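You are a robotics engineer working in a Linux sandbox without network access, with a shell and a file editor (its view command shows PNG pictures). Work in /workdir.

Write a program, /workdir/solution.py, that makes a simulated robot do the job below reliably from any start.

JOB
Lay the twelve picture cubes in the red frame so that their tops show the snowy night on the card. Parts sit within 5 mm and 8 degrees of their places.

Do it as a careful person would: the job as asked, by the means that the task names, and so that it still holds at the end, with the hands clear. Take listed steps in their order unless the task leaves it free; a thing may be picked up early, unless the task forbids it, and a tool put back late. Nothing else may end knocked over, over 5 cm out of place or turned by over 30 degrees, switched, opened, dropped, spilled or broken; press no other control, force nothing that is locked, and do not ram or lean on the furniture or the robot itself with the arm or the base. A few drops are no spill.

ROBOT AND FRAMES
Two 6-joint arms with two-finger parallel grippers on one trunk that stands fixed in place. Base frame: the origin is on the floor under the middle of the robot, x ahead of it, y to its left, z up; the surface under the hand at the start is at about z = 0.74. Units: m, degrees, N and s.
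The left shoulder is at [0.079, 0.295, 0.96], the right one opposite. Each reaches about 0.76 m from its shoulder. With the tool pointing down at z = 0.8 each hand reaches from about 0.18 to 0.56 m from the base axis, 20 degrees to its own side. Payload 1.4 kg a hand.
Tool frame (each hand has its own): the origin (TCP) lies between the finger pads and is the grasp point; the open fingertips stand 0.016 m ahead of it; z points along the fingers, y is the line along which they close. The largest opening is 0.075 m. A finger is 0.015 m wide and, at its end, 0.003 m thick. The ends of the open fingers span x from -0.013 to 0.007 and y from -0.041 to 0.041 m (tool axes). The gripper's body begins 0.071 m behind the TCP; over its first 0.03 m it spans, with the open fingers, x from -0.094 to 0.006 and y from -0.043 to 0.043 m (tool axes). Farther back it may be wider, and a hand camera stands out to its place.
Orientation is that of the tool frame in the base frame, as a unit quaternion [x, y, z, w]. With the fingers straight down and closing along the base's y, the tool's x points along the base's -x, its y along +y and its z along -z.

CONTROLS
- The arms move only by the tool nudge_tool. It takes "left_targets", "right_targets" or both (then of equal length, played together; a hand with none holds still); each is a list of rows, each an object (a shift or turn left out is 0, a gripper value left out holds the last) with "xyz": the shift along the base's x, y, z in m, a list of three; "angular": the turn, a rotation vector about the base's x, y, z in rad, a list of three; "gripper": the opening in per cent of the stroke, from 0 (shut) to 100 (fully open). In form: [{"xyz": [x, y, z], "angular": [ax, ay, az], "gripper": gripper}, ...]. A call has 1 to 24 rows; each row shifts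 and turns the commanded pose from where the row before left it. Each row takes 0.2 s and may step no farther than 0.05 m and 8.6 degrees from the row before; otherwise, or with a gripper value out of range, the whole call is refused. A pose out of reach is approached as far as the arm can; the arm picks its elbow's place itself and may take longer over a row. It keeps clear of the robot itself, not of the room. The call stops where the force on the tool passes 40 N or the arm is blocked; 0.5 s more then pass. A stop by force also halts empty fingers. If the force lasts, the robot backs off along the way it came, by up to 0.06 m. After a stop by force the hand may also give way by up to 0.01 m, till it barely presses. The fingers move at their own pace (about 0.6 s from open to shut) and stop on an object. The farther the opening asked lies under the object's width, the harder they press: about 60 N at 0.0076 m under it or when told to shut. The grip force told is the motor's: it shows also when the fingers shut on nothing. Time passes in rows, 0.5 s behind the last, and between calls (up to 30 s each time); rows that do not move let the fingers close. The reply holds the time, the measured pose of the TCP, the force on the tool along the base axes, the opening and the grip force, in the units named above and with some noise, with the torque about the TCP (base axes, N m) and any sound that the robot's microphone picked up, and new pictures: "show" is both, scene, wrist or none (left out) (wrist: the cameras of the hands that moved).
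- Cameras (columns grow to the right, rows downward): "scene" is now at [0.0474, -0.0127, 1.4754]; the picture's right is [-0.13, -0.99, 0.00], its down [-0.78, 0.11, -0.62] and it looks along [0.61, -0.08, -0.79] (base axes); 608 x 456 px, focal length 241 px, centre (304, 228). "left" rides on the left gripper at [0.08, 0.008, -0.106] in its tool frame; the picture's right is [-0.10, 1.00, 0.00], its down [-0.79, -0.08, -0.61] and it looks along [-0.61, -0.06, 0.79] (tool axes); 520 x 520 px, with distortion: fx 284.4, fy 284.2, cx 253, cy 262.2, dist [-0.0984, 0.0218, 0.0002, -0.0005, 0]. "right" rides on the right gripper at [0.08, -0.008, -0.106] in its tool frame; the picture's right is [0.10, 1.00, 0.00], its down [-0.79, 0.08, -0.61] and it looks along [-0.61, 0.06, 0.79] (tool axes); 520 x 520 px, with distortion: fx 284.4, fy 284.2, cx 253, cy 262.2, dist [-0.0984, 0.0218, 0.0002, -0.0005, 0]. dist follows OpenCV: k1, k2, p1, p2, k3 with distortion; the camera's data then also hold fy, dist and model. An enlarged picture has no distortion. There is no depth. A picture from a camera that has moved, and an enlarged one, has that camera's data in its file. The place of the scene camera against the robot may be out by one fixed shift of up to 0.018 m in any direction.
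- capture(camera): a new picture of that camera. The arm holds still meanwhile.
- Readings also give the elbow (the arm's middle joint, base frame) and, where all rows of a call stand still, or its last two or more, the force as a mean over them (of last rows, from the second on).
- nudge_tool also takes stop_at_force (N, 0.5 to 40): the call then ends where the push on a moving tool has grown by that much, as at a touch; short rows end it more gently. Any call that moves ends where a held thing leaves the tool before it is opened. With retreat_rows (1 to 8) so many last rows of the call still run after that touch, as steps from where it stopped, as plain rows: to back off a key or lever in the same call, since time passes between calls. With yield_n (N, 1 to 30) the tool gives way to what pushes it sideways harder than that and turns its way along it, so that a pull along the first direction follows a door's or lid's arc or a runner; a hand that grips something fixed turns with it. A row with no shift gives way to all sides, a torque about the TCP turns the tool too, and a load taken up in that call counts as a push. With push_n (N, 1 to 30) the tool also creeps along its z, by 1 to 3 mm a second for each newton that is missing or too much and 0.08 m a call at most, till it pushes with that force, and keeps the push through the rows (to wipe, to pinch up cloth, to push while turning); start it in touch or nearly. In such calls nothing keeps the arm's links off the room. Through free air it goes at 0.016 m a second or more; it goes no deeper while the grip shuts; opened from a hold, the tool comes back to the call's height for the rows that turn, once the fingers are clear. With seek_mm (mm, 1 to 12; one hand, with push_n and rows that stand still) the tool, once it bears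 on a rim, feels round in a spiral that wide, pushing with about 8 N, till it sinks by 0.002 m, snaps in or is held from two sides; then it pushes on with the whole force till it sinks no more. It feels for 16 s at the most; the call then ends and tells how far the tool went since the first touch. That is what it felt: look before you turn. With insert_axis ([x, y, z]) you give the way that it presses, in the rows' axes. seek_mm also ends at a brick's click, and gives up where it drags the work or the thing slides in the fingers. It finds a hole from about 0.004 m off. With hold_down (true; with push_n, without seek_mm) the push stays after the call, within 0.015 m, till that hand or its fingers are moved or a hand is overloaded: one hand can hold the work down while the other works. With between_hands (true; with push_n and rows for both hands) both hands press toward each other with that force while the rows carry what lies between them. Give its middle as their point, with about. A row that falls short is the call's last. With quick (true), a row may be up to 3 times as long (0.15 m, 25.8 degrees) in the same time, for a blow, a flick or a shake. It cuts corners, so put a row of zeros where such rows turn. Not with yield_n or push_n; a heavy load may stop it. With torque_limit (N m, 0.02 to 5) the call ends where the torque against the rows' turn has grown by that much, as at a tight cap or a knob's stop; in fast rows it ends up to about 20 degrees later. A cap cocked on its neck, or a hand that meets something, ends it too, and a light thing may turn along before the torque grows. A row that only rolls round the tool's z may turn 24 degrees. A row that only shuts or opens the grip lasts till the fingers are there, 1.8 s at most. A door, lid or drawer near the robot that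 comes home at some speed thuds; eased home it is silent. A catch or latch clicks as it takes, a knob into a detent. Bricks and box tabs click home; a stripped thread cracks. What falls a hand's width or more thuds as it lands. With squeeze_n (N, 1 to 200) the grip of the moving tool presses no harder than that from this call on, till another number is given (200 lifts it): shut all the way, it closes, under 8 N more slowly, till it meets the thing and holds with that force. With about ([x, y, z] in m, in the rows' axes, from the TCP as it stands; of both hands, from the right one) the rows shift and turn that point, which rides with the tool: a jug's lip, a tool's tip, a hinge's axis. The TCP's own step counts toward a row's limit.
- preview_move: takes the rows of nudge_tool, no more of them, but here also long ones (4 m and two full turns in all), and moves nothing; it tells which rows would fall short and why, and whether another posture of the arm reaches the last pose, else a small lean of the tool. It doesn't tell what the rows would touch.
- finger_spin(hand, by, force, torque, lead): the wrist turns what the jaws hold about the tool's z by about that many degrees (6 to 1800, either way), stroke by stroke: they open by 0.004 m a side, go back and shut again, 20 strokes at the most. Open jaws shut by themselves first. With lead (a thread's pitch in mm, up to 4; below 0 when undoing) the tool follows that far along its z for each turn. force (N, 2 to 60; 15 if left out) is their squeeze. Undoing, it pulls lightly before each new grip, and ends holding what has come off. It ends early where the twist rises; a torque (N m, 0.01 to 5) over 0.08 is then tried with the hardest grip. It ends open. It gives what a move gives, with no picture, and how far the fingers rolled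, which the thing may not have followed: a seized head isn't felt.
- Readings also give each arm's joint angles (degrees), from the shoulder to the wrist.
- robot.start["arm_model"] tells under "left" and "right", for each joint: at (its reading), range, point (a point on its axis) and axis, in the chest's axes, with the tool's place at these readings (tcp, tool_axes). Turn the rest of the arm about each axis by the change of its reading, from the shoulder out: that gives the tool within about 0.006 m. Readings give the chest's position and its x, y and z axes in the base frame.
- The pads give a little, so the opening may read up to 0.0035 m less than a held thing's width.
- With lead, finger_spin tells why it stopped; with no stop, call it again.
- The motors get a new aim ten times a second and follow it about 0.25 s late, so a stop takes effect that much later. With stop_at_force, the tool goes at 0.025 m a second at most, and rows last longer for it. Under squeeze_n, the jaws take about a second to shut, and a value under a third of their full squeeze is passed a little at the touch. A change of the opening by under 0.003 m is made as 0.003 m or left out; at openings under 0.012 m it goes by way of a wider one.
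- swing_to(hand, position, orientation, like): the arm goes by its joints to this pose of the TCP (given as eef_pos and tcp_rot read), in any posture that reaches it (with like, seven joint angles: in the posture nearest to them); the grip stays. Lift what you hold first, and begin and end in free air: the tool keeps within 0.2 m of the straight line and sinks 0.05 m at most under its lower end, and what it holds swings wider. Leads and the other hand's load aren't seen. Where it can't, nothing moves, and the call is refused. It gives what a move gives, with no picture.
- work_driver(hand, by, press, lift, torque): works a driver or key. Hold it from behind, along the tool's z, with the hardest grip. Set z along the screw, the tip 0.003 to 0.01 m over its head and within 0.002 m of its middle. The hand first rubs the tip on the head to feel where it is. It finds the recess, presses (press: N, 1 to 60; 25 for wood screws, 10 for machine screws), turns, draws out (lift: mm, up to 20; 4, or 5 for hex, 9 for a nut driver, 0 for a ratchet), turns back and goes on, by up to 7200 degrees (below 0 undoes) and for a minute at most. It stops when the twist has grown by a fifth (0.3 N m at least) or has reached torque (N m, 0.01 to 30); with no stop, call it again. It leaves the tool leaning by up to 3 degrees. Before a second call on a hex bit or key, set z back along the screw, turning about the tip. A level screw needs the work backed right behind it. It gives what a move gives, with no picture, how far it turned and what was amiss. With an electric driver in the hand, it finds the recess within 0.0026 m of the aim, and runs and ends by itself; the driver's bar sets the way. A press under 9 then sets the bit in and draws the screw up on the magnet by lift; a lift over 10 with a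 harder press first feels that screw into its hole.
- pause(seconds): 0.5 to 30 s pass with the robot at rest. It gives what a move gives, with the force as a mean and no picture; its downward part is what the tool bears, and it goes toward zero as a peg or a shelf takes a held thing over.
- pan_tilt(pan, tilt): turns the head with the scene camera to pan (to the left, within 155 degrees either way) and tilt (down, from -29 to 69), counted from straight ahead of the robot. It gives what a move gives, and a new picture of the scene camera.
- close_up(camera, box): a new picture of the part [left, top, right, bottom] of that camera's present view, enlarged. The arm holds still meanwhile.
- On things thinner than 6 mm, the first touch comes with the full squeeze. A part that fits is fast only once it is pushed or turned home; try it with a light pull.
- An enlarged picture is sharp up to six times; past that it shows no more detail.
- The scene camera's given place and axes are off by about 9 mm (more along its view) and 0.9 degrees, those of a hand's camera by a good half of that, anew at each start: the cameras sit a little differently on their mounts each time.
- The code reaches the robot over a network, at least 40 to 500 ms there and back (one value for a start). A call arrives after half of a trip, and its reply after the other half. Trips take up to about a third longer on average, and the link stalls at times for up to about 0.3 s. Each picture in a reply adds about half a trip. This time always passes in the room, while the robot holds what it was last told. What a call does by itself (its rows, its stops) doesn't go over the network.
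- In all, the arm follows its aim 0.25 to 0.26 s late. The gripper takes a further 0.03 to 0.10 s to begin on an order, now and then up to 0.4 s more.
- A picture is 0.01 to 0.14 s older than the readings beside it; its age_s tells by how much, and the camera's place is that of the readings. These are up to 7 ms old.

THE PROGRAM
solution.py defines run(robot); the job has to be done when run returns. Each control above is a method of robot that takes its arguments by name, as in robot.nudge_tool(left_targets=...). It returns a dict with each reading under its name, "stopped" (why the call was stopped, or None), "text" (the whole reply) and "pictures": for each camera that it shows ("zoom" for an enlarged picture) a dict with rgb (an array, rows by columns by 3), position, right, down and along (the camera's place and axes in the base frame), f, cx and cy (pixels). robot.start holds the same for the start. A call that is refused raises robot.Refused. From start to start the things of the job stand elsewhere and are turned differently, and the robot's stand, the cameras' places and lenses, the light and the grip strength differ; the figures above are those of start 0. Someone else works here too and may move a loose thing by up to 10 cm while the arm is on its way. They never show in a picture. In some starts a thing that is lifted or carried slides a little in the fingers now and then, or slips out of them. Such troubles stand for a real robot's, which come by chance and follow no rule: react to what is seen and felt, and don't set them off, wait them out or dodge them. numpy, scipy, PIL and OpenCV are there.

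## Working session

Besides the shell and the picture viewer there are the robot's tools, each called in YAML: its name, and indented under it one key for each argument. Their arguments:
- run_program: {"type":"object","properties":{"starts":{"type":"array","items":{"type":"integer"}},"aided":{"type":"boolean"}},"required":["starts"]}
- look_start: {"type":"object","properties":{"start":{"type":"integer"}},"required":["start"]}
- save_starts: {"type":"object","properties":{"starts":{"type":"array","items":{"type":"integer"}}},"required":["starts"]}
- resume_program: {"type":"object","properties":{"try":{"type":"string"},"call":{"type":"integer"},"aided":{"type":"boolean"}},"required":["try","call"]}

Start 0 reads:
time: 0.0
left_eef_pos: [0.3271, 0.2239, 0.9993]
left_tcp_rot: [0.001, 1.0, 0.004, 0.002]
left_contact_force: [-0.4, 0.0, 0.0]
left_ft_torque: [-0.02, -0.03, 0.02]
left_opening: 0.0749
left_grip_force: 0.1
left_joint angles: [14.1, 10.6, 0.0, 88.6, 80.8, 90.5, 14.0]
left_elbow: [0.1269, 0.2829, 1.2192]
right_eef_pos: [0.2796, -0.4343, 0.9577]
right_tcp_rot: [0.001, 1.0, -0.006, -0.005]
right_contact_force: [0.1, 0.1, -0.3]
right_ft_torque: [-0.02, 0.02, 0.0]
right_opening: 0.0749
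right_grip_force: 0.1
right_joint angles: [-26.5, 5.7, 0.0, 103.8, 70.7, 90.9, -26.4]
right_elbow: [0.101, -0.321, 1.2229]
chest position: [-0.0001, 0.0002, 0.96]
chest axes: [[1.0, 0.0, 0.0], [0.0, 1.0, 0.0], [0.0, 0.0, 1.0]]
head pan, tilt: [-7.7, 51.9]
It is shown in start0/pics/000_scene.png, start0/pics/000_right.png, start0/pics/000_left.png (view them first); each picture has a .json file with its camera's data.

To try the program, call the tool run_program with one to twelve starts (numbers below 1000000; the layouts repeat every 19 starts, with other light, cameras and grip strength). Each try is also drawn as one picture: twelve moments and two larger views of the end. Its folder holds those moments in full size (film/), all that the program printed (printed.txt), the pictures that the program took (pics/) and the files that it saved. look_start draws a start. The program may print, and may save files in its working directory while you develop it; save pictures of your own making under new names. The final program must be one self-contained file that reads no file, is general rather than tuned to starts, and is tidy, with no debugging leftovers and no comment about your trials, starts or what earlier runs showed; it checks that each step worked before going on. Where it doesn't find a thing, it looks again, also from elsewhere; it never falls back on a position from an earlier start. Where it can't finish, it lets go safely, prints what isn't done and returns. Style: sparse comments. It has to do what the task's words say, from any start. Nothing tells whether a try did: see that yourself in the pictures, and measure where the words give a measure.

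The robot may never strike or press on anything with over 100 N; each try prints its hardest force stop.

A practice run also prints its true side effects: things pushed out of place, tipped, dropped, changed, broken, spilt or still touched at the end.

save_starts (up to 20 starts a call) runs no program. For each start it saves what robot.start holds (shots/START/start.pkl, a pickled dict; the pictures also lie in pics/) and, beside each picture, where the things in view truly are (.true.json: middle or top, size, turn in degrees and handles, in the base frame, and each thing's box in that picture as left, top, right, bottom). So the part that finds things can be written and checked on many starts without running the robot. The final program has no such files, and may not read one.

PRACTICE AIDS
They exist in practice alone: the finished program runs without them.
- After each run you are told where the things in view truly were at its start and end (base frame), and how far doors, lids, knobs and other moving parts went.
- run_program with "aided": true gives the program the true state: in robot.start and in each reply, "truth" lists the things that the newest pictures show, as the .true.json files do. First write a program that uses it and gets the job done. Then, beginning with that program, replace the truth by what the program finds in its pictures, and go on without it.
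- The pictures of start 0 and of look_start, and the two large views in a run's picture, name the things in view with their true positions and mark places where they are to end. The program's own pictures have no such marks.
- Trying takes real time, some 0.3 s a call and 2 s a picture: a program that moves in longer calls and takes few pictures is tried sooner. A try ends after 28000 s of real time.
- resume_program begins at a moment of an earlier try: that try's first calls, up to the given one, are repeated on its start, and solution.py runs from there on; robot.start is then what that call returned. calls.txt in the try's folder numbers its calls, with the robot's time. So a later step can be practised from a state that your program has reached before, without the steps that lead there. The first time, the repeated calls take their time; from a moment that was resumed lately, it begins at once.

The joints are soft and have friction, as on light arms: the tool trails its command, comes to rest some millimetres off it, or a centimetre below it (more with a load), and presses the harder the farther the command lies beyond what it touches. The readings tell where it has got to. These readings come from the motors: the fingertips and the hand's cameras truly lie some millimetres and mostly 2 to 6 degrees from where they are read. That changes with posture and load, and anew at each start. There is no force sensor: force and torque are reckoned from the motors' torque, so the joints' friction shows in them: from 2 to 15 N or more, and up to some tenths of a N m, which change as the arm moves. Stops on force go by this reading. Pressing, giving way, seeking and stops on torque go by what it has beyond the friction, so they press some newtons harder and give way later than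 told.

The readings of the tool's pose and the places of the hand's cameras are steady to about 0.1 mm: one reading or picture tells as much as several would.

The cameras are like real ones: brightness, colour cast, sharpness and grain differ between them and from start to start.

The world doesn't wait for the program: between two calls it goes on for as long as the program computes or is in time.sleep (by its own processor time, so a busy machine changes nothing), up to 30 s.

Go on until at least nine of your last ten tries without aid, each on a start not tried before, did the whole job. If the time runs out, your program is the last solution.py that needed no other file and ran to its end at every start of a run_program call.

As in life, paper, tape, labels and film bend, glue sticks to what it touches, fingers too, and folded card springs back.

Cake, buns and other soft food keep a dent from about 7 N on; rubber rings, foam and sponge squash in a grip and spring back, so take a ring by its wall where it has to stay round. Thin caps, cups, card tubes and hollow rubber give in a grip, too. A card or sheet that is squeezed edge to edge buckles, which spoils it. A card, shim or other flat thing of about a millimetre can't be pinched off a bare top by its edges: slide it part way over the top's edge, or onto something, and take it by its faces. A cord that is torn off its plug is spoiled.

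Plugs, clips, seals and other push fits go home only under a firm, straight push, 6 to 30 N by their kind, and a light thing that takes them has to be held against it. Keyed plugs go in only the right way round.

```bash
cd /workdir; ls -laR . | head -50; cat start0/pics/*.json; nproc; free -g; python3 -c "import cv2, scipy, numpy; print(cv2.__version__, scipy.__version__, numpy.__version__)"
```

```text
.:
total 16
drwxr-xr-x  4 agent agent 4096 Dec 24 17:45 .
drwxr-xr-x 22 root  root  4096 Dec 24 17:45 ..
drwxr-xr-x  2 agent agent 4096 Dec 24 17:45 pics
drwxr-xr-x  3 agent agent 4096 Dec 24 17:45 start0

./pics:
total 8
drwxr-xr-x 2 agent agent 4096 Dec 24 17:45 .
drwxr-xr-x 4 agent agent 4096 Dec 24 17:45 ..

./start0:
total 12
drwxr-xr-x 3 agent agent 4096 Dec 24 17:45 .
drwxr-xr-x 4 agent agent 4096 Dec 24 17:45 ..
drwxr-xr-x 2 agent agent 4096 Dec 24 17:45 pics

./start0/pics:
total 1128
drwxr-xr-x 2 agent agent   4096 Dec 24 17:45 .
drwxr-xr-x 3 agent agent   4096 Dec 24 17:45 ..
-rw-r--r-- 1 agent agent    273 Jan  1  1970 000_left.json
-rw-r--r-- 1 agent agent 423025 Jan  1  1970 000_left.png
-rw-r--r-- 1 agent agent    278 Jan  1  1970 000_right.json
-rw-r--r-- 1 agent agent 323622 Jan  1  1970 000_right.png
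-rw-r--r-- 1 agent agent    200 Jan  1  1970 000_scene.json
-rw-r--r-- 1 agent agent 378378 Jan  1  1970 000_scene.png
{"position": [0.248, 0.23, 1.1052], "right": [0.0988, 0.995, 0.0083], "down": [0.7848, -0.0831, 0.6142], "along": [0.6118, -0.0542, -0.7891], "f": 284.4, "cx": 253.0, "cy": 262.2, "fy": 284.2, "dist": [-0.0984, 0.0218, 0.0002, -0.0005, 0], "model": "radial", "age_s": 0.05}{"position": [0.2016, -0.4409, 1.065], "right": [-0.0959, 0.9953, -0.0125], "down": [0.7938, 0.0841, 0.6023], "along": [0.6005, 0.0479, -0.7981], "f": 284.4, "cx": 253.0, "cy": 262.2, "fy": 284.2, "dist": [-0.0984, 0.0218, 0.0002, -0.0005, 0], "model": "radial", "age_s": 0.037}{"position": [0.0474, -0.0127, 1.4754], "right": [-0.1343, -0.9909, 0.0], "down": [-0.7795, 0.1056, -0.6175], "along": [0.6119, -0.0829, -0.7866], "f": 241.0, "cx": 304.0, "cy": 228.0, "age_s": 0.036}2
               total        used        free      shared  buff/cache   available
Mem:               3           0           3           0           0           3
Swap:              0           0           0
4.12.0 1.16.1 2.3.5
```

View /workdir/start0/pics/000_scene.png

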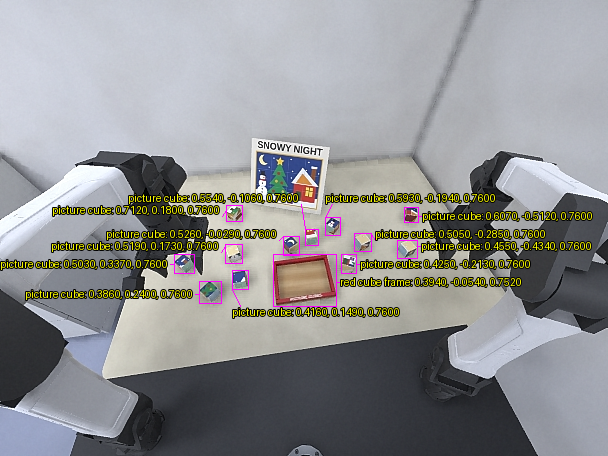

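View /workdir/start0/pics/000_right.png

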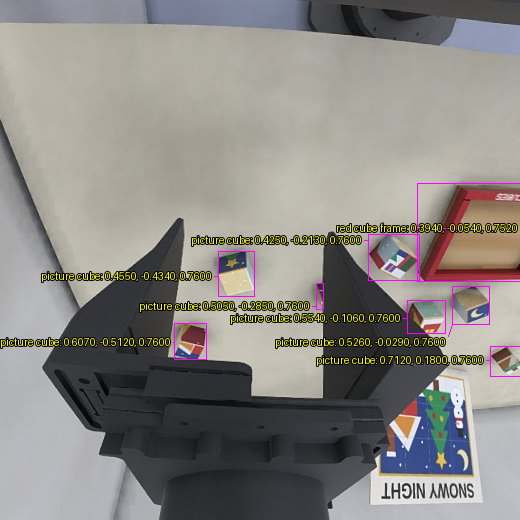

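View /workdir/start0/pics/000_left.png

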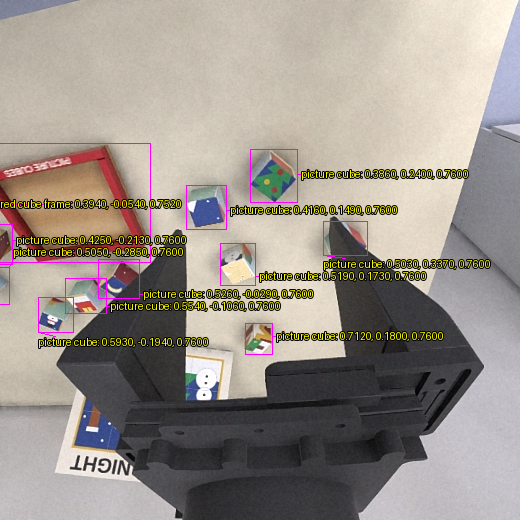

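save_starts:
  starts: [0,1,2,3,4,5,6,7,8,9,10,11,12,13,14,15,16,17,18]

```text
shots/0: start.pkl, pics/000_scene.true.json, pics/000_right.true.json, pics/000_left.true.json
shots/1: start.pkl, pics/000_scene.true.json, pics/000_right.true.json, pics/000_left.true.json
shots/2: start.pkl, pics/000_scene.true.json, pics/000_right.true.json, pics/000_left.true.json
shots/3: start.pkl, pics/000_scene.true.json, pics/000_right.true.json, pics/000_left.true.json
shots/4: start.pkl, pics/000_scene.true.json, pics/000_right.true.json, pics/000_left.true.json
shots/5: start.pkl, pics/000_scene.true.json, pics/000_right.true.json, pics/000_left.true.json
shots/6: start.pkl, pics/000_scene.true.json, pics/000_right.true.json, pics/000_left.true.json
shots/7: start.pkl, pics/000_scene.true.json, pics/000_right.true.json, pics/000_left.true.json
shots/8: start.pkl, pics/000_scene.true.json, pics/000_right.true.json, pics/000_left.true.json
shots/9: start.pkl, pics/000_scene.true.json, pics/000_right.true.json, pics/000_left.true.json
shots/10: start.pkl, pics/000_scene.true.json, pics/000_right.true.json, pics/000_left.true.json
shots/11: start.pkl, pics/000_scene.true.json, pics/000_right.true.json, pics/000_left.true.json
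shots/12: start.pkl, pics/000_scene.true.json, pics/000_right.true.json, pics/000_left.true.json
shots/13: start.pkl, pics/000_scene.true.json, pics/000_right.true.json, pics/000_left.true.json
shots/14: start.pkl, pics/000_scene.true.json, pics/000_right.true.json, pics/000_left.true.json
shots/15: start.pkl, pics/000_scene.true.json, pics/000_right.true.json, pics/000_left.true.json
shots/16: start.pkl, pics/000_scene.true.json, pics/000_right.true.json, pics/000_left.true.json
shots/17: start.pkl, pics/000_scene.true.json, pics/000_right.true.json, pics/000_left.true.json
shots/18: start.pkl, pics/000_scene.true.json, pics/000_right.true.json, pics/000_left.true.json
```

look_start:
  start: 1

```text
time: 0.0
left_eef_pos: [0.3193, 0.1043, 0.9601]
left_tcp_rot: [0.001, 1.0, 0.004, 0.004]
left_contact_force: [-0.9, -0.6, -0.5]
left_ft_torque: [-0.02, -0.01, 0.03]
left_opening: 0.0749
left_grip_force: 0.2
left_joint angles: [33.1, 19.4, 0.0, 86.2, 74.1, 90.6, 33.0]
left_elbow: [0.1499, 0.241, 1.2091]
right_eef_pos: [0.2492, -0.477, 1.0199]
right_tcp_rot: [0.001, 1.0, -0.009, 0.002]
right_contact_force: [0.3, 0.9, -0.9]
right_ft_torque: [-0.03, 0.0, -0.04]
right_opening: 0.0749
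right_grip_force: 0.1
right_joint angles: [-36.8, 4.3, 0.0, 91.0, 83.9, 90.7, -36.7]
right_elbow: [0.092, -0.324, 1.2229]
chest position: [-0.0001, 0.0001, 0.96]
chest axes: [[1.0, 0.0, 0.0], [0.0, 1.0, 0.0], [0.0, 0.0, 1.0]]
head pan, tilt: [-7.3, 59.1]
pictures: runs/002_start1/pics/000_scene.png, runs/002_start1/pics/000_right.png, runs/002_start1/pics/000_left.png
```

```bash
cd /workdir; ls -R shots/0 runs; cat shots/0/pics/000_scene.true.json; python3 -c "
import pickle
d=pickle.load(open('shots/0/start.pkl','rb'))
for k,v in d.items():
    if k=='pictures':
        for c,p in v.items(): print(c,{a:(b if a!='rgb' else b.shape) for a,b in p.items()})
    else: print(k,':',v)
"
```

```text
runs:
002_start1

runs/002_start1:
pics

runs/002_start1/pics:
000_left.json
000_left.png
000_right.json
000_right.png
000_scene.json
000_scene.png

shots/0:
pics
start.pkl

shots/0/pics:
000_left.json
000_left.png
000_left.true.json
000_right.json
000_right.png
000_right.true.json
000_scene.json
000_scene.png
000_scene.true.json
{"time_s": 0.0, "things": [{"name": "red cube frame", "centre": [0.394, -0.054, 0.752], "size": [0.187, 0.147, 0.024], "yaw": -89.0, "tilt": 0, "foot_top_z": [0.74, 0.764], "box": [273, 254, 336, 306]}, {"name": "picture cube", "centre": [0.526, -0.029, 0.76], "size": [0.04, 0.04, 0.04], "yaw": 120.0, "tilt": 0, "foot_top_z": [0.74, 0.78], "box": [283, 236, 299, 255]}, {"name": "picture cube", "centre": [0.455, -0.434, 0.76], "size": [0.04, 0.04, 0.04], "yaw": -73.0, "tilt": 90, "foot_top_z": [0.74, 0.78], "box": [397, 240, 417, 258]}, {"name": "picture cube", "centre": [0.416, 0.149, 0.76], "size": [0.04, 0.04, 0.04], "yaw": -86.0, "tilt": 0, "foot_top_z": [0.74, 0.78], "box": [232, 270, 248, 289]}, {"name": "picture cube", "centre": [0.503, 0.337, 0.76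], "size": [0.04, 0.04, 0.04], "yaw": -42.0, "tilt": 0, "foot_top_z": [0.74, 0.78], "box": [174, 254, 194, 273]}, {"name": "picture cube", "centre": [0.593, -0.194, 0.76], "size": [0.04, 0.04, 0.04], "yaw": -134.0, "tilt": 0, "foot_top_z": [0.74, 0.78], "box": [325, 217, 340, 235]}, {"name": "picture cube", "centre": [0.386, 0.24, 0.76], "size": [0.04, 0.04, 0.04], "yaw": 44.0, "tilt": 0, "foot_top_z": [0.74, 0.78], "box": [199, 281, 221, 303]}, {"name": "picture cube", "centre": [0.607, -0.512, 0.76], "size": [0.04, 0.04, 0.04], "yaw": 158.0, "tilt": 0, "foot_top_z": [0.74, 0.78], "box": [404, 207, 418, 222]}, {"name": "picture cube", "centre": [0.505, -0.285, 0.76], "size": [0.04, 0.04, 0.04], "yaw": -71.0, "tilt": 90, "foot_top_z": [0.74, 0.78], "box": [354, 233, 371, 251]}, {"name": "picture cube", "centre": [0.519, 0.173, 0.76], "size": [0.04, 0.04, 0.04], "yaw": -72.0, "tilt": 90, "foot_top_z": [0.74, 0.78], "box": [225, 244, 242, 263]}, {"name": "picture cube", "centre": [0.712, 0.18, 0.76], "size": [0.04, 0.04, 0.04], "yaw": 144.0, "tilt": 0, "foot_top_z": [0.74, 0.78], "box": [226, 205, 242, 221]}, {"name": "picture cube", "centre": [0.425, -0.213, 0.76], "size": [0.04, 0.04, 0.04], "yaw": 63.0, "tilt": 0, "foot_top_z": [0.74, 0.78], "box": [341, 254, 356, 273]}, {"name": "picture cube", "centre": [0.554, -0.106, 0.76], "size": [0.04, 0.04, 0.04], "yaw": -86.0, "tilt": 0, "foot_top_z": [0.74, 0.78], "box": [305, 229, 318, 245]}]}stopped : None
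text : time: 0.0
left_eef_pos: [0.3271, 0.2239, 0.9993]
left_tcp_rot: [0.001, 1.0, 0.004, 0.002]
left_contact_force: [-0.4, 0.0, 0.0]
left_ft_torque: [-0.02, -0.03, 0.02]
left_opening: 0.0749
left_grip_force: 0.1
left_joint angles: [14.1, 10.6, 0.0, 88.6, 80.8, 90.5, 14.0]
left_elbow: [0.1269, 0.2829, 1.2192]
right_eef_pos: [0.2796, -0.4343, 0.9577]
right_tcp_rot: [0.001, 1.0, -0.006, -0.005]
right_contact_force: [0.1, 0.1, -0.3]
right_ft_torque: [-0.02, 0.02, 0.0]
right_opening: 0.0749
right_grip_force: 0.1
right_joint angles: [-26.5, 5.7, 0.0, 103.8, 70.7, 90.9, -26.4]
right_elbow: [0.101, -0.321, 1.2229]
chest position: [-0.0001, 0.0002, 0.96]
chest axes: [[1.0, 0.0, 0.0], [0.0, 1.0, 0.0], [0.0, 0.0, 1.0]]
head pan, tilt: [-7.7, 51.9]
time : 0.0
left_eef_pos : [0.3271, 0.2239, 0.9993]
left_tcp_rot : [0.001, 1.0, 0.004, 0.002]
left_contact_force : [-0.4, 0.0, 0.0]
left_ft_torque : [-0.02, -0.03, 0.02]
left_opening : 0.0749
left_grip_force : 0.1
left_joint angles : [14.1, 10.6, 0.0, 88.6, 80.8, 90.5, 14.0]
left_elbow : [0.1269, 0.2829, 1.2192]
right_eef_pos : [0.2796, -0.4343, 0.9577]
right_tcp_rot : [0.001, 1.0, -0.006, -0.005]
right_contact_force : [0.1, 0.1, -0.3]
right_ft_torque : [-0.02, 0.02, 0.0]
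right_opening : 0.0749
right_grip_force : 0.1
right_joint angles : [-26.5, 5.7, 0.0, 103.8, 70.7, 90.9, -26.4]
right_elbow : [0.101, -0.321, 1.2229]
chest position : [-0.0001, 0.0002, 0.96]
chest axes : [[1.0, 0.0, 0.0], [0.0, 1.0, 0.0], [0.0, 0.0, 1.0]]
head pan, tilt : [-7.7, 51.9]
scene {'position': array([ 0.0474, -0.0127,  1.4754]), 'right': array([-0.1343, -0.9909,  0.    ]), 'down': array([-0.7795,  0.1056, -0.6175]), 'along': array([ 0.6119, -0.0829, -0.7866]), 'f': 241.0, 'cx': 304.0, 'cy': 228.0, 'age_s': 0.036, 'rgb': (456, 608, 3)}
right {'position': array([ 0.2016, -0.4409,  1.065 ]), 'right': array([-0.0959,  0.9953, -0.0125]), 'down': array([0.7938, 0.0841, 0.6023]), 'along': array([ 0.6005,  0.0479, -0.7981]), 'f': 284.4, 'cx': 253.0, 'cy': 262.2, 'fy': 284.2, 'dist': array([-0.0984,  0.0218,  0.0002, -0.0005,  0.    ]), 'model': 'radial', 'age_s': 0.037, 'rgb': (520, 520, 3)}
left {'position': array([0.248 , 0.23  , 1.1052]), 'right': array([0.0988, 0.995 , 0.0083]), 'down': array([ 0.7848, -0.0831,  0.6142]), 'along': array([ 0.6118, -0.0542, -0.7891]), 'f': 284.4, 'cx': 253.0, 'cy': 262.2, 'fy': 284.2, 'dist': array([-0.0984,  0.0218,  0.0002, -0.0005,  0.    ]), 'model': 'radial', 'age_s': 0.05, 'rgb': (520, 520, 3)}
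arm_model : {'left': {'at': [14.06, 10.61, 0.0, 88.55, 80.77, 90.55, 13.96], 'range': [[-148.0, 173.0], [-88.0, 118.0], [0.0, 0.0], [2.0, 175.0], [-88.0, 88.0], [2.0, 178.0], [-118.0, 118.0]], 'point': [[0.06, 0.3, -0.0409], [0.0794, 0.2951, 0.0], [0.0794, 0.2951, 0.0], [0.1265, 0.2833, 0.2595], [0.3704, 0.2222, 0.2797], [0.4088, 0.2126, 0.2058], [0.3706, 0.2225, 0.1704]], 'axis': [[0.0, 0.0, -1.0], [0.243, 0.97, 0.0], [0.0, 0.0, 0.0], [0.243, 0.97, 0.0], [0.243, 0.97, 0.0], [0.97, -0.243, 0.0013], [-0.0036, -0.009, 1.0]], 'slides': [False, False, False, False, False, False, False], 'tcp': [0.3271, 0.2238, 0.0393], 'tool_axes': [[-1.0, 0.0018, -0.0035], [0.0017, 1.0, 0.009], [0.0036, 0.009, -1.0]]}, 'right': {'at': [-26.51, 5.66, 0.0, 103.84, 70.74, 90.91, -26.41], 'range': [[-148.0, 173.0], [-88.0, 118.0], [0.0, 0.0], [2.0, 175.0], [-88.0, 88.0], [2.0, 178.0], [-118.0, 118.0]], 'point': [[0.06, -0.3, -0.0409], [0.0779, -0.3089, 0.0], [0.0779, -0.3089, 0.0], [0.1012, -0.3205, 0.2627], [0.3258, -0.4325, 0.2375], [0.3608, -0.45, 0.1633], [0.3251, -0.4329, 0.1282]], 'axis': [[0.0, 0.0, 1.0], [0.4463, 0.8949, 0.0], [0.0, 0.0, 0.0], [0.4463, 0.8949, 0.0], [0.4463, 0.8949, 0.0], [-0.8949, 0.4463, 0.0042], [-0.0109, -0.0124, -0.9999]], 'slides': [False, False, False, False, False, False, False], 'tcp': [0.2797, -0.4344, -0.0023], 'tool_axes': [[-0.9999, 0.0018, 0.0109], [0.0016, 0.9999, -0.0124], [-0.0109, -0.0124, -0.9999]]}}
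```

View /workdir/runs/002_start1/pics/000_scene.png

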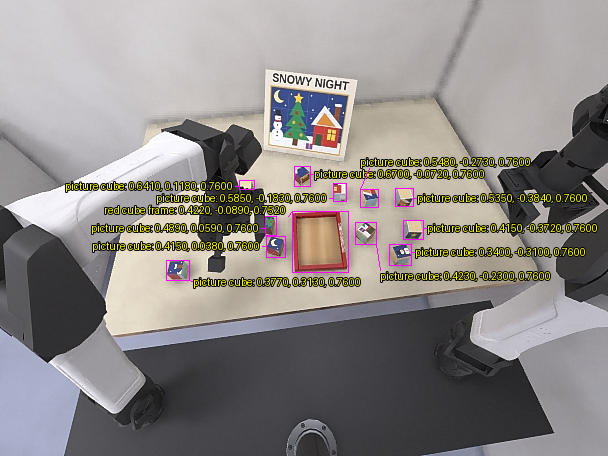

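```bash
cd /workdir; mkdir -p v; cat > montage.py <<'E'
import pickle, numpy as np, cv2, json
ims=[]
for s in range(19):
    d=pickle.load(open(f'shots/{s}/start.pkl','rb'))
    im=d['pictures']['scene']['rgb'][60:380,100:520].copy()
    cv2.putText(im,str(s),(5,25),0,0.9,(255,0,0),2)
    ims.append(im)
    t=json.load(open(f'shots/{s}/pics/000_scene.true.json'))['things']
    fr=[x for x in t if 'frame' in x['name']]
    cs=[x for x in t if 'picture' in x['name']]
    print(s,[ (x['centre'],x['size'],x['yaw']) for x in fr],len(cs),sum(x['tilt']==0 for x in cs),set(x['tilt'] for x in cs), set(tuple(x['size']) for x in cs), set(x['name'] for x in t))
    c=np.array([x['centre'] for x in cs]); print('   ',c.min(0),c.max(0), d['head pan, tilt'], d['pictures']['scene']['position'],d['pictures']['scene']['f'],d['pictures']['left']['f'])
ims.append(ims[0]*0)
for k in range(2):
    sub=ims[k*10:k*10+10]+[ims[0]*0]*2
    m=np.vstack([np.hstack(sub[i*4:i*4+4]) for i in range(3)])
    cv2.imwrite(f'v/m{k}.png',m[...,::-1])
E
python3 montage.py
```

```text
0 [([0.394, -0.054, 0.752], [0.187, 0.147, 0.024], -89.0)] 12 9 {0, 90} {(0.04, 0.04, 0.04)} {'picture cube', 'red cube frame'}
    [ 0.386 -0.512  0.76 ] [0.712 0.337 0.76 ] [-7.7, 51.9] [ 0.0474 -0.0127  1.4754] 241.0 284.4
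1 [([0.422, -0.089, 0.752], [0.187, 0.147, 0.024], -4.0)] 12 9 {0, 90} {(0.04, 0.04, 0.04)} {'picture cube', 'red cube frame'}
    [ 0.34  -0.384  0.76 ] [0.67  0.313 0.76 ] [-7.3, 59.1] [ 0.0369 -0.0106  1.4642] 277.2 284.4
2 [([0.473, -0.14, 0.752], [0.187, 0.147, 0.024], -90.0)] 12 9 {0, 90} {(0.04, 0.04, 0.04)} {'picture cube', 'red cube frame'}
    [ 0.3   -0.526  0.76 ] [0.595 0.214 0.76 ] [-20.0, 51.7] [ 0.0428 -0.0322  1.4758] 243.4 284.4
3 [([0.392, -0.102, 0.752], [0.187, 0.147, 0.024], 124.0)] 12 9 {0, 90} {(0.04, 0.04, 0.04)} {'picture cube', 'red cube frame'}
    [ 0.231 -0.377  0.76 ] [0.659 0.303 0.76 ] [-3.4, 61.8] [ 0.0329 -0.0046  1.4603] 288.4 284.4
4 [([0.483, -0.101, 0.752], [0.187, 0.147, 0.024], 35.0)] 12 9 {0, 90} {(0.04, 0.04, 0.04)} {'picture cube', 'red cube frame'}
    [ 0.25  -0.553  0.76 ] [0.65  0.366 0.76 ] [-9.8, 55.6] [ 0.0416 -0.0152  1.4694] 236.6 284.4
5 [([0.352, 0.107, 0.752], [0.187, 0.147, 0.024], -87.0)] 11 8 {0, 90} {(0.04, 0.04, 0.04)} {'picture cube', 'red cube frame'}
    [ 0.357 -0.392  0.76 ] [0.64  0.428 0.76 ] [5.4, 65.2] [0.0271 0.0068 1.4558] 315.8 284.4
6 [([0.34, -0.195, 0.752], [0.187, 0.147, 0.024], 165.0)] 13 10 {0, 90} {(0.3, 0.168, 0.231), (0.04, 0.04, 0.04)} {'picture cube', 'picture card', 'red cube frame'}
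    [ 0.337 -0.541  0.76 ] [0.744 0.236 0.855] [-15.9, 61.5] [ 0.0305 -0.0218  1.4607] 252.5 284.4
7 [([0.503, -0.201, 0.752], [0.187, 0.147, 0.024], -176.0)] 12 9 {0, 90} {(0.04, 0.04, 0.04)} {'picture cube', 'red cube frame'}
    [ 0.315 -0.569  0.76 ] [0.626 0.163 0.76 ] [-15.5, 58.9] [ 0.0348 -0.0224  1.4645] 242.2 284.4
8 [([0.487, -0.003, 0.752], [0.187, 0.147, 0.024], -80.0)] 12 9 {0, 90} {(0.04, 0.04, 0.04)} {'picture cube', 'red cube frame'}
    [ 0.336 -0.441  0.76 ] [0.624 0.37  0.76 ] [-4.8, 60.1] [ 0.0356 -0.0068  1.4628] 270.6 284.4
9 [([0.405, -0.026, 0.752], [0.187, 0.147, 0.024], 172.0)] 12 9 {0, 90} {(0.04, 0.04, 0.04)} {'picture cube', 'red cube frame'}
    [ 0.272 -0.356  0.76 ] [0.64  0.402 0.76 ] [8.3, 55.9] [0.0415 0.0128 1.469 ] 256.1 284.4
10 [([0.494, -0.129, 0.752], [0.187, 0.147, 0.024], -102.0)] 12 9 {0, 90} {(0.04, 0.04, 0.04)} {'picture cube', 'red cube frame'}
    [ 0.262 -0.491  0.76 ] [0.658 0.356 0.76 ] [-10.2, 54.2] [ 0.0434 -0.0161  1.4716] 289.9 284.4
11 [([0.466, -0.036, 0.752], [0.187, 0.147, 0.024], -92.0)] 12 9 {0, 90} {(0.04, 0.04, 0.04)} {'picture cube', 'red cube frame'}
    [ 0.333 -0.395  0.76 ] [0.628 0.489 0.76 ] [-1.0, 51.5] [ 0.0487 -0.0017  1.4761] 247.4 284.4
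12 [([0.489, 0.065, 0.752], [0.187, 0.147, 0.024], -172.0)] 12 9 {0, 90} {(0.04, 0.04, 0.04)} {'picture cube', 'red cube frame'}
    [ 0.324 -0.346  0.76 ] [0.705 0.395 0.76 ] [3.5, 68.8] [0.0209 0.0041 1.4515] 254.3 284.4
13 [([0.473, -0.09, 0.752], [0.187, 0.147, 0.024], -90.0)] 12 9 {0, 90} {(0.04, 0.04, 0.04)} {'picture cube', 'red cube frame'}
    [ 0.207 -0.457  0.76 ] [0.606 0.155 0.76 ] [-25.7, 65.0] [ 0.0204 -0.032   1.4561] 239.5 284.4
14 [([0.507, -0.097, 0.752], [0.187, 0.147, 0.024], 168.0)] 12 9 {0, 90} {(0.04, 0.04, 0.04)} {'picture cube', 'red cube frame'}
    [ 0.313 -0.385  0.76 ] [0.638 0.259 0.76 ] [-3.9, 59.9] [ 0.036  -0.0056  1.463 ] 250.7 284.4
15 [([0.34, 0.015, 0.752], [0.187, 0.147, 0.024], -39.0)] 12 9 {0, 90} {(0.04, 0.04, 0.04)} {'picture cube', 'red cube frame'}
    [ 0.332 -0.402  0.76 ] [0.612 0.302 0.76 ] [1.0, 61.6] [0.0335 0.0015 1.4606] 307.6 284.4
16 [([0.323, 0.086, 0.752], [0.187, 0.147, 0.024], -179.0)] 13 10 {0, 90} {(0.3, 0.168, 0.231), (0.04, 0.04, 0.04)} {'picture cube', 'picture card', 'red cube frame'}
    [ 0.247 -0.416  0.76 ] [0.697 0.349 0.855] [-2.3, 64.0] [ 0.0293 -0.003   1.4574] 280.6 284.4
17 [([0.542, -0.118, 0.752], [0.187, 0.147, 0.024], 94.0)] 12 9 {0, 90} {(0.04, 0.04, 0.04)} {'picture cube', 'red cube frame'}
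    [ 0.288 -0.443  0.76 ] [0.752 0.338 0.76 ] [-7.1, 59.3] [ 0.0365 -0.0104  1.4638] 241.9 284.4
18 [([0.491, -0.11, 0.752], [0.187, 0.147, 0.024], -87.0)] 12 9 {0, 90} {(0.04, 0.04, 0.04)} {'picture cube', 'red cube frame'}
    [ 0.229 -0.471  0.76 ] [0.649 0.356 0.76 ] [-1.0, 67.2] [ 2.3800e-02 -1.2000e-03  1.4533e+00] 255.6 284.4
```

View /workdir/v/m0.png

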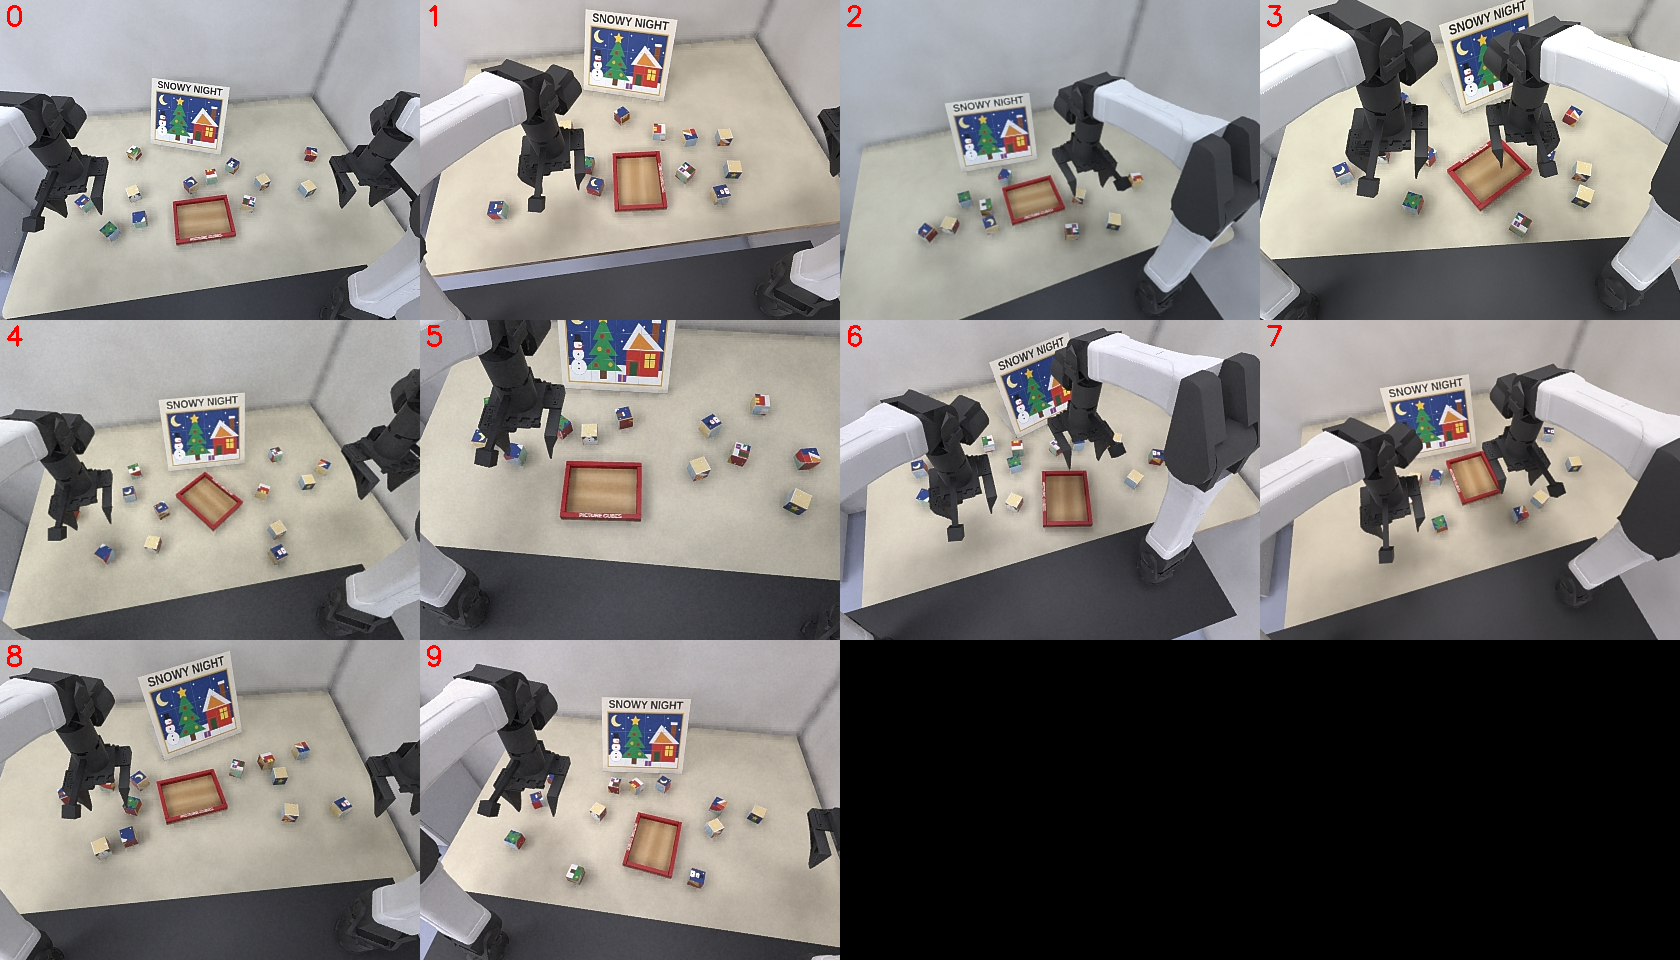

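View /workdir/v/m1.png

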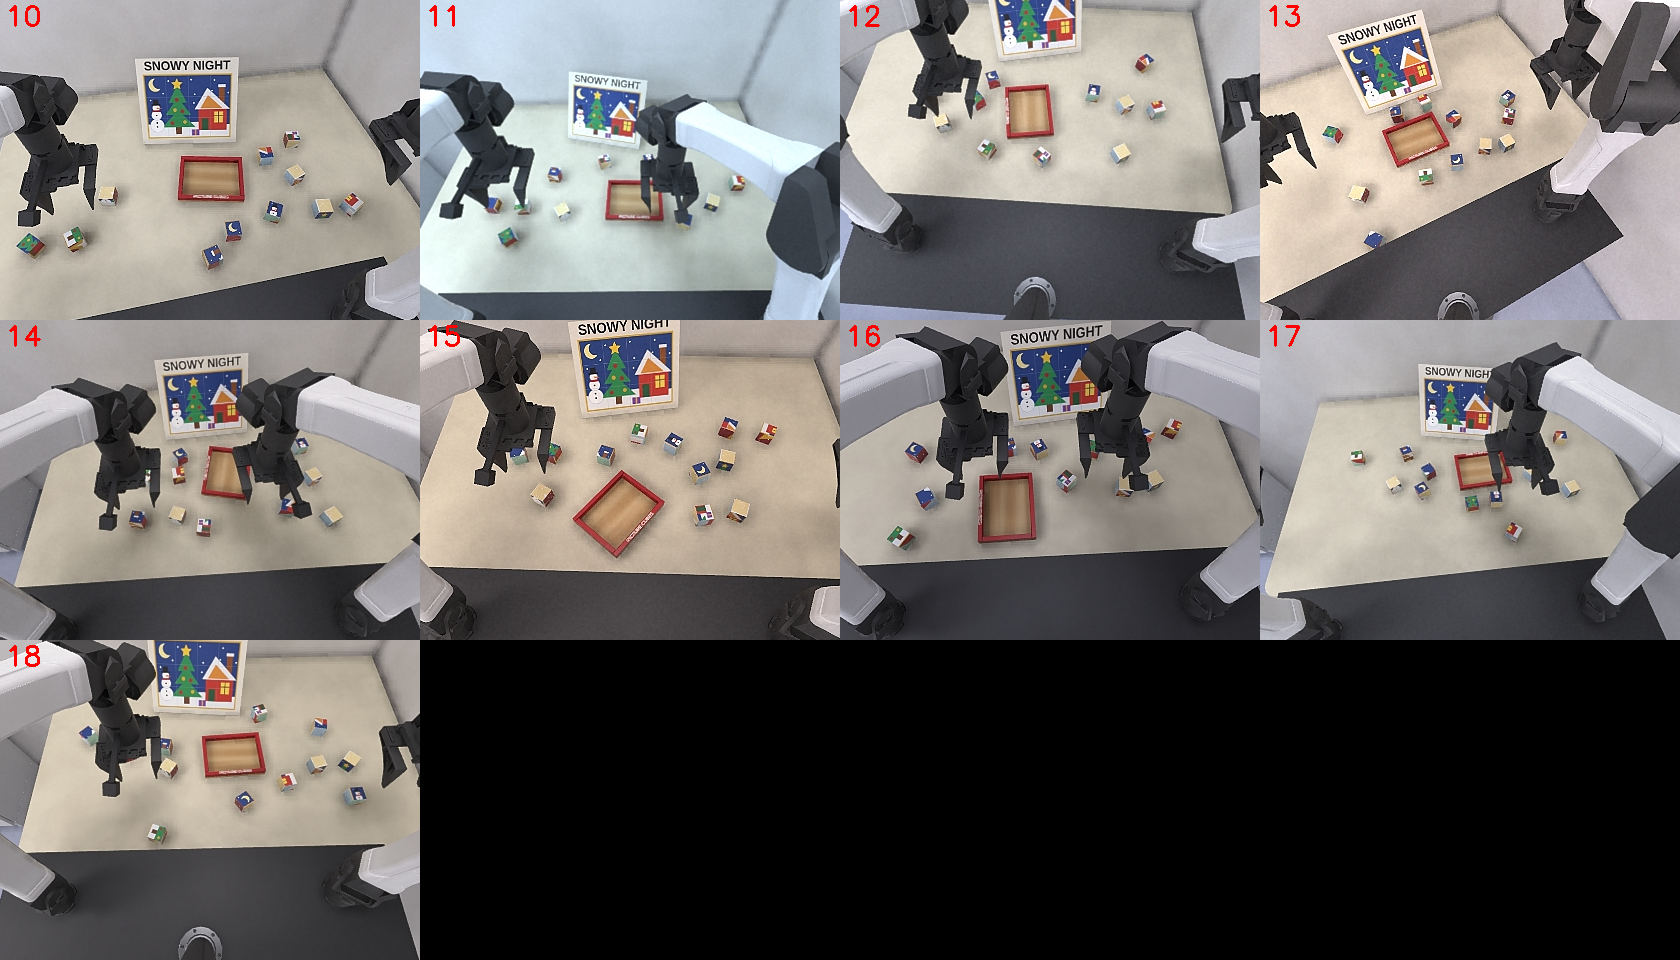

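```bash
cd /workdir; cat > solution.py <<'E'
import numpy as np, pickle, time
def run(robot):
    print([k for k in robot.start.keys()])
    print(robot.start.get('truth'))
    print(dir(robot))
    out=[]
    for cam,box in [('scene',[240,130,340,220]),('scene',[255,240,355,315]),('scene',[275,205,375,280]),('scene',[165,235,265,310]),('left',[170,140,310,290]),('left',[0,130,160,290]),('right',[410,170,520,300]),('right',[365,360,490,515]),('left',[130,180,390,440])]:
        t=time.time()
        r=robot.close_up(camera=cam,box=box)
        p=r['pictures']['zoom']
        print(time.time()-t,r['text'],{a:(b if a!='rgb' else b.shape) for a,b in p.items()})
    r=robot.preview_move(left_targets=[{'xyz':[0.3,0,-0.2]}])
    print(r)
    r=robot.nudge_tool(left_targets=[{'xyz':[0.02,0,-0.02]}]*3,show='both')
    print(r['text'], r.keys(), r['pictures'].keys())
E
```

```text
(no output)
```

run_program:
  starts: [0]
  aided: true

```text
start 0: the program ran to its end; ended at 5 s after 11 calls; force stops 0; side effects: none; picture: runs/003_start0/film.png
truly, at the start (base frame, m): red cube frame middle [0.394, -0.054, 0.752], turned -89.0 degrees; picture cube middle [0.526, -0.029, 0.76], turned 120.0 degrees; picture cube middle [0.455, -0.434, 0.76], turned -73.0 degrees; picture cube middle [0.416, 0.149, 0.76], turned -86.0 degrees; picture cube middle [0.503, 0.337, 0.76], turned -42.0 degrees; picture cube middle [0.593, -0.194, 0.76], turned -134.0 degrees; picture cube middle [0.386, 0.24, 0.76], turned 44.0 degrees; picture cube middle [0.607, -0.512, 0.76], turned 158.0 degrees; picture cube middle [0.505, -0.285, 0.76], turned -71.0 degrees; picture cube middle [0.519, 0.173, 0.76], turned -72.0 degrees; picture cube middle [0.712,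 0.18, 0.76], turned 144.0 degrees; picture cube middle [0.425, -0.213, 0.76], turned 63.0 degrees; picture cube middle [0.554, -0.106, 0.76], turned -86.0 degrees
truly, at the end (base frame, m): red cube frame middle [0.394, -0.054, 0.752], turned -89.0 degrees; picture cube middle [0.526, -0.029, 0.76], turned 120.0 degrees; picture cube middle [0.455, -0.434, 0.76], turned -73.0 degrees; picture cube middle [0.416, 0.149, 0.76], turned -86.0 degrees; picture cube middle [0.503, 0.337, 0.76], turned -42.0 degrees; picture cube middle [0.593, -0.194, 0.76], turned -134.0 degrees; picture cube middle [0.386, 0.24, 0.76], turned 44.0 degrees; picture cube middle [0.607, -0.512, 0.76], turned 158.0 degrees; picture cube middle [0.505, -0.285, 0.76], turned -71.0 degrees; picture cube middle [0.519, 0.173, 0.76], turned -72.0 degrees; picture cube middle [0.712, 0.18, 0.76], turned 144.0 degrees; picture cube middle [0.425, -0.213, 0.76], turned 63.0 degrees; picture cube middle [0.554, -0.106, 0.76], turned -86.0 degrees
, 'size': [0.04, 0.04, 0.04], 'yaw': -42.0, 'tilt': 0, 'foot_top_z': [0.74, 0.78]}, {'name': 'picture cube', 'centre': [0.593, -0.194, 0.76], 'size': [0.04, 0.04, 0.04], 'yaw': -134.0, 'tilt': 0, 'foot_top_z': [0.74, 0.78]}, {'name': 'picture cube', 'centre': [0.386, 0.24, 0.76], 'size': [0.04, 0.04, 0.04], 'yaw': 44.0, 'tilt': 0, 'foot_top_z': [0.74, 0.78]}, {'name': 'picture cube', 'centre': [0.607, -0.512, 0.76], 'size': [0.04, 0.04, 0.04], 'yaw': 158.0, 'tilt': 0, 'foot_top_z': [0.74, 0.78]}, {'name': 'picture cube', 'centre': [0.505, -0.285, 0.76], 'size': [0.04, 0.04, 0.04], 'yaw': -71.0, 'tilt': 90, 'foot_top_z': [0.74, 0.78]}, {'name': 'picture cube', 'centre': [0.519, 0.173, 0.76], 'size': [0.04, 0.04, 0.04], 'yaw': -72.0, 'tilt': 90, 'foot_top_z':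 [0.74, 0.78]}, {'name': 'picture cube', 'centre': [0.712, 0.18, 0.76], 'size': [0.04, 0.04, 0.04], 'yaw': 144.0, 'tilt': 0, 'foot_top_z': [0.74, 0.78]}, {'name': 'picture cube', 'centre': [0.425, -0.213, 0.76], 'size': [0.04, 0.04, 0.04], 'yaw': 63.0, 'tilt': 0, 'foot_top_z': [0.74, 0.78]}, {'name': 'picture cube', 'centre': [0.554, -0.106, 0.76], 'size': [0.04, 0.04, 0.04], 'yaw': -86.0, 'tilt': 0, 'foot_top_z': [0.74, 0.78]}], 'pictures': {}}
time: 4.2
left_eef_pos: [0.383, 0.2224, 0.9397]
left_tcp_rot: [-0.001, 1.0, 0.005, 0.001]
left_contact_force: [-2.2, -0.1, -0.3]
left_ft_torque: [0.01, 0.04, 0.02]
left_opening: 0.0749
left_grip_force: 0.0
left_joint angles: [12.2, 23.2, 0.0, 85.7, 71.2, 90.6, 12.3]
left_elbow: [0.1811, 0.2738, 1.203]
right_eef_pos: [0.2796, -0.4343, 0.9577]
right_tcp_rot: [0.001, 1.0, -0.006, -0.005]
right_contact_force: [0.3, 0.0, -0.2]
right_ft_torque: [0.0, 0.03, 0.0]
right_opening: 0.0749
right_grip_force: 0.0
right_joint angles: [-26.5, 5.7, 0.0, 103.8, 70.7, 90.9, -26.4]
right_elbow: [0.101, -0.321, 1.2229]
left joints allow a turn about the tool's z of: [130.0, -110.0]
chest position: [-0.0001, 0.0002, 0.96]
chest axes: [[1.0, 0.0, 0.0], [0.0, 1.0, 0.0], [0.0, 0.0, 1.0]]
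head pan, tilt: [-7.7, 51.9] dict_keys(['stopped', 'text', 'time', 'left_eef_pos', 'left_tcp_rot', 'left_contact_force', 'left_ft_torque', 'left_opening', 'left_grip_force', 'left_joint angles', 'left_elbow', 'right_eef_pos', 'right_tcp_rot', 'right_contact_force', 'right_ft_torque', 'right_opening', 'right_grip_force', 'right_joint angles', 'right_elbow', "left joints allow a turn about the tool's z of", 'chest position', 'chest axes', 'head pan, tilt', 'truth', 'pictures']) dict_keys(['scene', 'left'])
```

```bash
cd /workdir; ls -R runs/003_start0; cut -c1-400 runs/003_start0/printed.txt | grep -v '^left_\|^right_\|^chest' | head -60; cat runs/003_start0/calls.txt | cut -c1-300; cat runs/003_start0/pics/005*.json
```

```text
runs/003_start0:
calls.txt
film
film.png
pics
printed.txt
solution.py

runs/003_start0/film:
00_0s.png
01_0s.png
02_0s.png
03_4s.png
04_4s.png
05_4s.png
06_4s.png
07_4s.png
08_4s.png
09_5s.png
10_5s.png
11_5s.png

runs/003_start0/pics:
000_left.json
000_left.png
000_right.json
000_right.png
000_scene.json
000_scene.png
001_zoom.json
001_zoom.png
002_zoom.json
002_zoom.png
003_zoom.json
003_zoom.png
004_zoom.json
004_zoom.png
005_zoom.json
005_zoom.png
006_zoom.json
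006_zoom.png
007_zoom.json
007_zoom.png
008_zoom.json
008_zoom.png
009_zoom.json
009_zoom.png
011_left.json
011_left.png
011_scene.json
011_scene.png
['stopped', 'text', 'time', 'left_eef_pos', 'left_tcp_rot', 'left_contact_force', 'left_ft_torque', 'left_opening', 'left_grip_force', 'left_joint angles', 'left_elbow', 'right_eef_pos', 'right_tcp_rot', 'right_contact_force', 'right_ft_torque', 'right_opening', 'right_grip_force', 'right_joint angles', 'right_elbow', 'chest position', 'chest axes', 'head pan, tilt', 'truth', 'pictures', 'arm_mode
[{'name': 'red cube frame', 'centre': [0.394, -0.054, 0.752], 'size': [0.187, 0.147, 0.024], 'yaw': -89.0, 'tilt': 0, 'foot_top_z': [0.74, 0.764]}, {'name': 'picture cube', 'centre': [0.526, -0.029, 0.76], 'size': [0.04, 0.04, 0.04], 'yaw': 120.0, 'tilt': 0, 'foot_top_z': [0.74, 0.78]}, {'name': 'picture cube', 'centre': [0.455, -0.434, 0.76], 'size': [0.04, 0.04, 0.04], 'yaw': -73.0, 'tilt': 90, 
['Refused', '__class__', '__delattr__', '__dict__', '__dir__', '__doc__', '__eq__', '__firstlineno__', '__format__', '__ge__', '__getattr__', '__getattribute__', '__getstate__', '__gt__', '__hash__', '__init__', '__init_subclass__', '__le__', '__lt__', '__module__', '__ne__', '__new__', '__reduce__', '__reduce_ex__', '__repr__', '__setattr__', '__sizeof__', '__static_attributes__', '__str__', '__s
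0.6259610652923584 5.07 times; it has an f, cx and cy of its own {'position': array([ 0.0474, -0.0127,  1.4754]), 'right': array([-0.1343, -0.9909,  0.    ]), 'down': array([-0.7795,  0.1056, -0.6175]), 'along': array([ 0.6119, -0.0829, -0.7866]), 'f': 1221.0, 'cx': 374.9, 'cy': 496.5, 'age_s': 0.052, 'rgb': (456, 608, 3)}
0.5746030807495117 6.08 times; it has an f, cx and cy of its own {'position': array([ 0.0474, -0.0127,  1.4754]), 'right': array([-0.1343, -0.9909,  0.    ]), 'down': array([-0.7795,  0.1056, -0.6175]), 'along': array([ 0.6119, -0.0829, -0.7866]), 'f': 1465.2, 'cx': 297.9, 'cy': -73.0, 'age_s': 0.028, 'rgb': (456, 608, 3)}
0.55377197265625 6.08 times; it has an f, cx and cy of its own {'position': array([ 0.0474, -0.0127,  1.4754]), 'right': array([-0.1343, -0.9909,  0.    ]), 'down': array([-0.7795,  0.1056, -0.6175]), 'along': array([ 0.6119, -0.0829, -0.7866]), 'f': 1465.2, 'cx': 176.3, 'cy': 139.8, 'age_s': 0.038, 'rgb': (456, 608, 3)}
0.5365619659423828 6.08 times; it has an f, cx and cy of its own {'position': array([ 0.0474, -0.0127,  1.4754]), 'right': array([-0.1343, -0.9909,  0.    ]), 'down': array([-0.7795,  0.1056, -0.6175]), 'along': array([ 0.6119, -0.0829, -0.7866]), 'f': 1465.2, 'cx': 845.1, 'cy': -42.6, 'age_s': 0.037, 'rgb': (456, 608, 3)}
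0.6195874214172363 3.38 times; it has an f, cx and cy of its own {'position': array([0.2481, 0.2301, 1.1052]), 'right': array([0.0981, 0.9951, 0.0085]), 'down': array([ 0.7848, -0.0827,  0.6143]), 'along': array([ 0.6119, -0.0536, -0.789 ]), 'f': 962.2, 'cx': 305.4, 'cy': 424.9, 'age_s': 0.037, 'rgb': (520, 520, 3)}
0.6472868919372559 2.85 times; it has an f, cx and cy of its own {'position': array([0.2481, 0.2301, 1.1052]), 'right': array([0.0981, 0.9951, 0.0085]), 'down': array([ 0.7848, -0.0827,  0.6143]), 'along': array([ 0.6119, -0.0536, -0.789 ]), 'f': 809.9, 'cx': 787.8, 'cy': 423.4, 'age_s': 0.036, 'rgb': (520, 520, 3)}
0.6688969135284424 3.66 times; it has an f, cx and cy of its own {'position': array([ 0.2017, -0.4409,  1.0649]), 'right': array([-0.0964,  0.9953, -0.0128]), 'down': array([0.7938, 0.0846, 0.6022]), 'along': array([ 0.6004,  0.0479, -0.7982]), 'f': 1039.9, 'cx': -571.6, 'cy': 369.8, 'age_s': 0.033, 'rgb': (520, 520, 3)}
0.5764651298522949 2.84 times; it has an f, cx and cy of its own {'position': array([ 0.2017, -0.4409,  1.0649]), 'right': array([-0.0964,  0.9953, -0.0128]), 'down': array([0.7938, 0.0846, 0.6022]), 'along': array([ 0.6004,  0.0479, -0.7982]), 'f': 808.2, 'cx': -281.8, 'cy': -285.9, 'age_s': 0.023, 'rgb': (520, 520, 3)}
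0.6635284423828125 1.89 times; it has an f, cx and cy of its own {'position': array([0.2481, 0.2301, 1.1052]), 'right': array([0.0981, 0.9951, 0.0085]), 'down': array([ 0.7848, -0.0827,  0.6143]), 'along': array([ 0.6119, -0.0537, -0.789 ]), 'f': 536.7, 'cx': 245.1, 'cy': 161.8, 'age_s': 0.031, 'rgb': (520, 520, 3)}
{'stopped': None, 'text': 'left hand would fall short: row 1 (row 1: joint 4 at its end (1 is at the shoulder); short by 0.125 m and 0.0 degrees; no clear posture reaches the last pose from here; it does with the tool turned by [0.0, -30.0, 0.0] degrees about the base axes)', 'left hand would fall short': 'row 1 (row 1: joint 4 at its end (1 is at the shoulder); short by 0.125 m and 0.0 degrees; n
time: 4.2
left joints allow a turn about the tool's z of: [130.0, -110.0]
head pan, tilt: [-7.7, 51.9] dict_keys(['stopped', 'text', 'time', 'left_eef_pos', 'left_tcp_rot', 'left_contact_force', 'left_ft_torque', 'left_opening', 'left_grip_force', 'left_joint angles', 'left_elbow', 'right_eef_pos', 'right_tcp_rot', 'right_contact_force', 'right_ft_torque', 'right_opening', 'right_grip_force', 'right_joint angles', 'right_elbow', "left joints allow a turn about the tool'
1 0.1 s close_up
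2 0.5 s close_up
3 0.8 s close_up
4 1.1 s close_up
5 1.4 s close_up
6 1.7 s close_up
7 2.0 s close_up
8 2.3 s close_up
9 2.6 s close_up
10 2.9 s preview_move
11 4.2 s nudge_tool
{"position": [0.2481, 0.2301, 1.1052], "right": [0.0981, 0.9951, 0.0085], "down": [0.7848, -0.0827, 0.6143], "along": [0.6119, -0.0536, -0.789], "f": 962.2, "cx": 305.4, "cy": 424.9, "age_s": 0.037}
```

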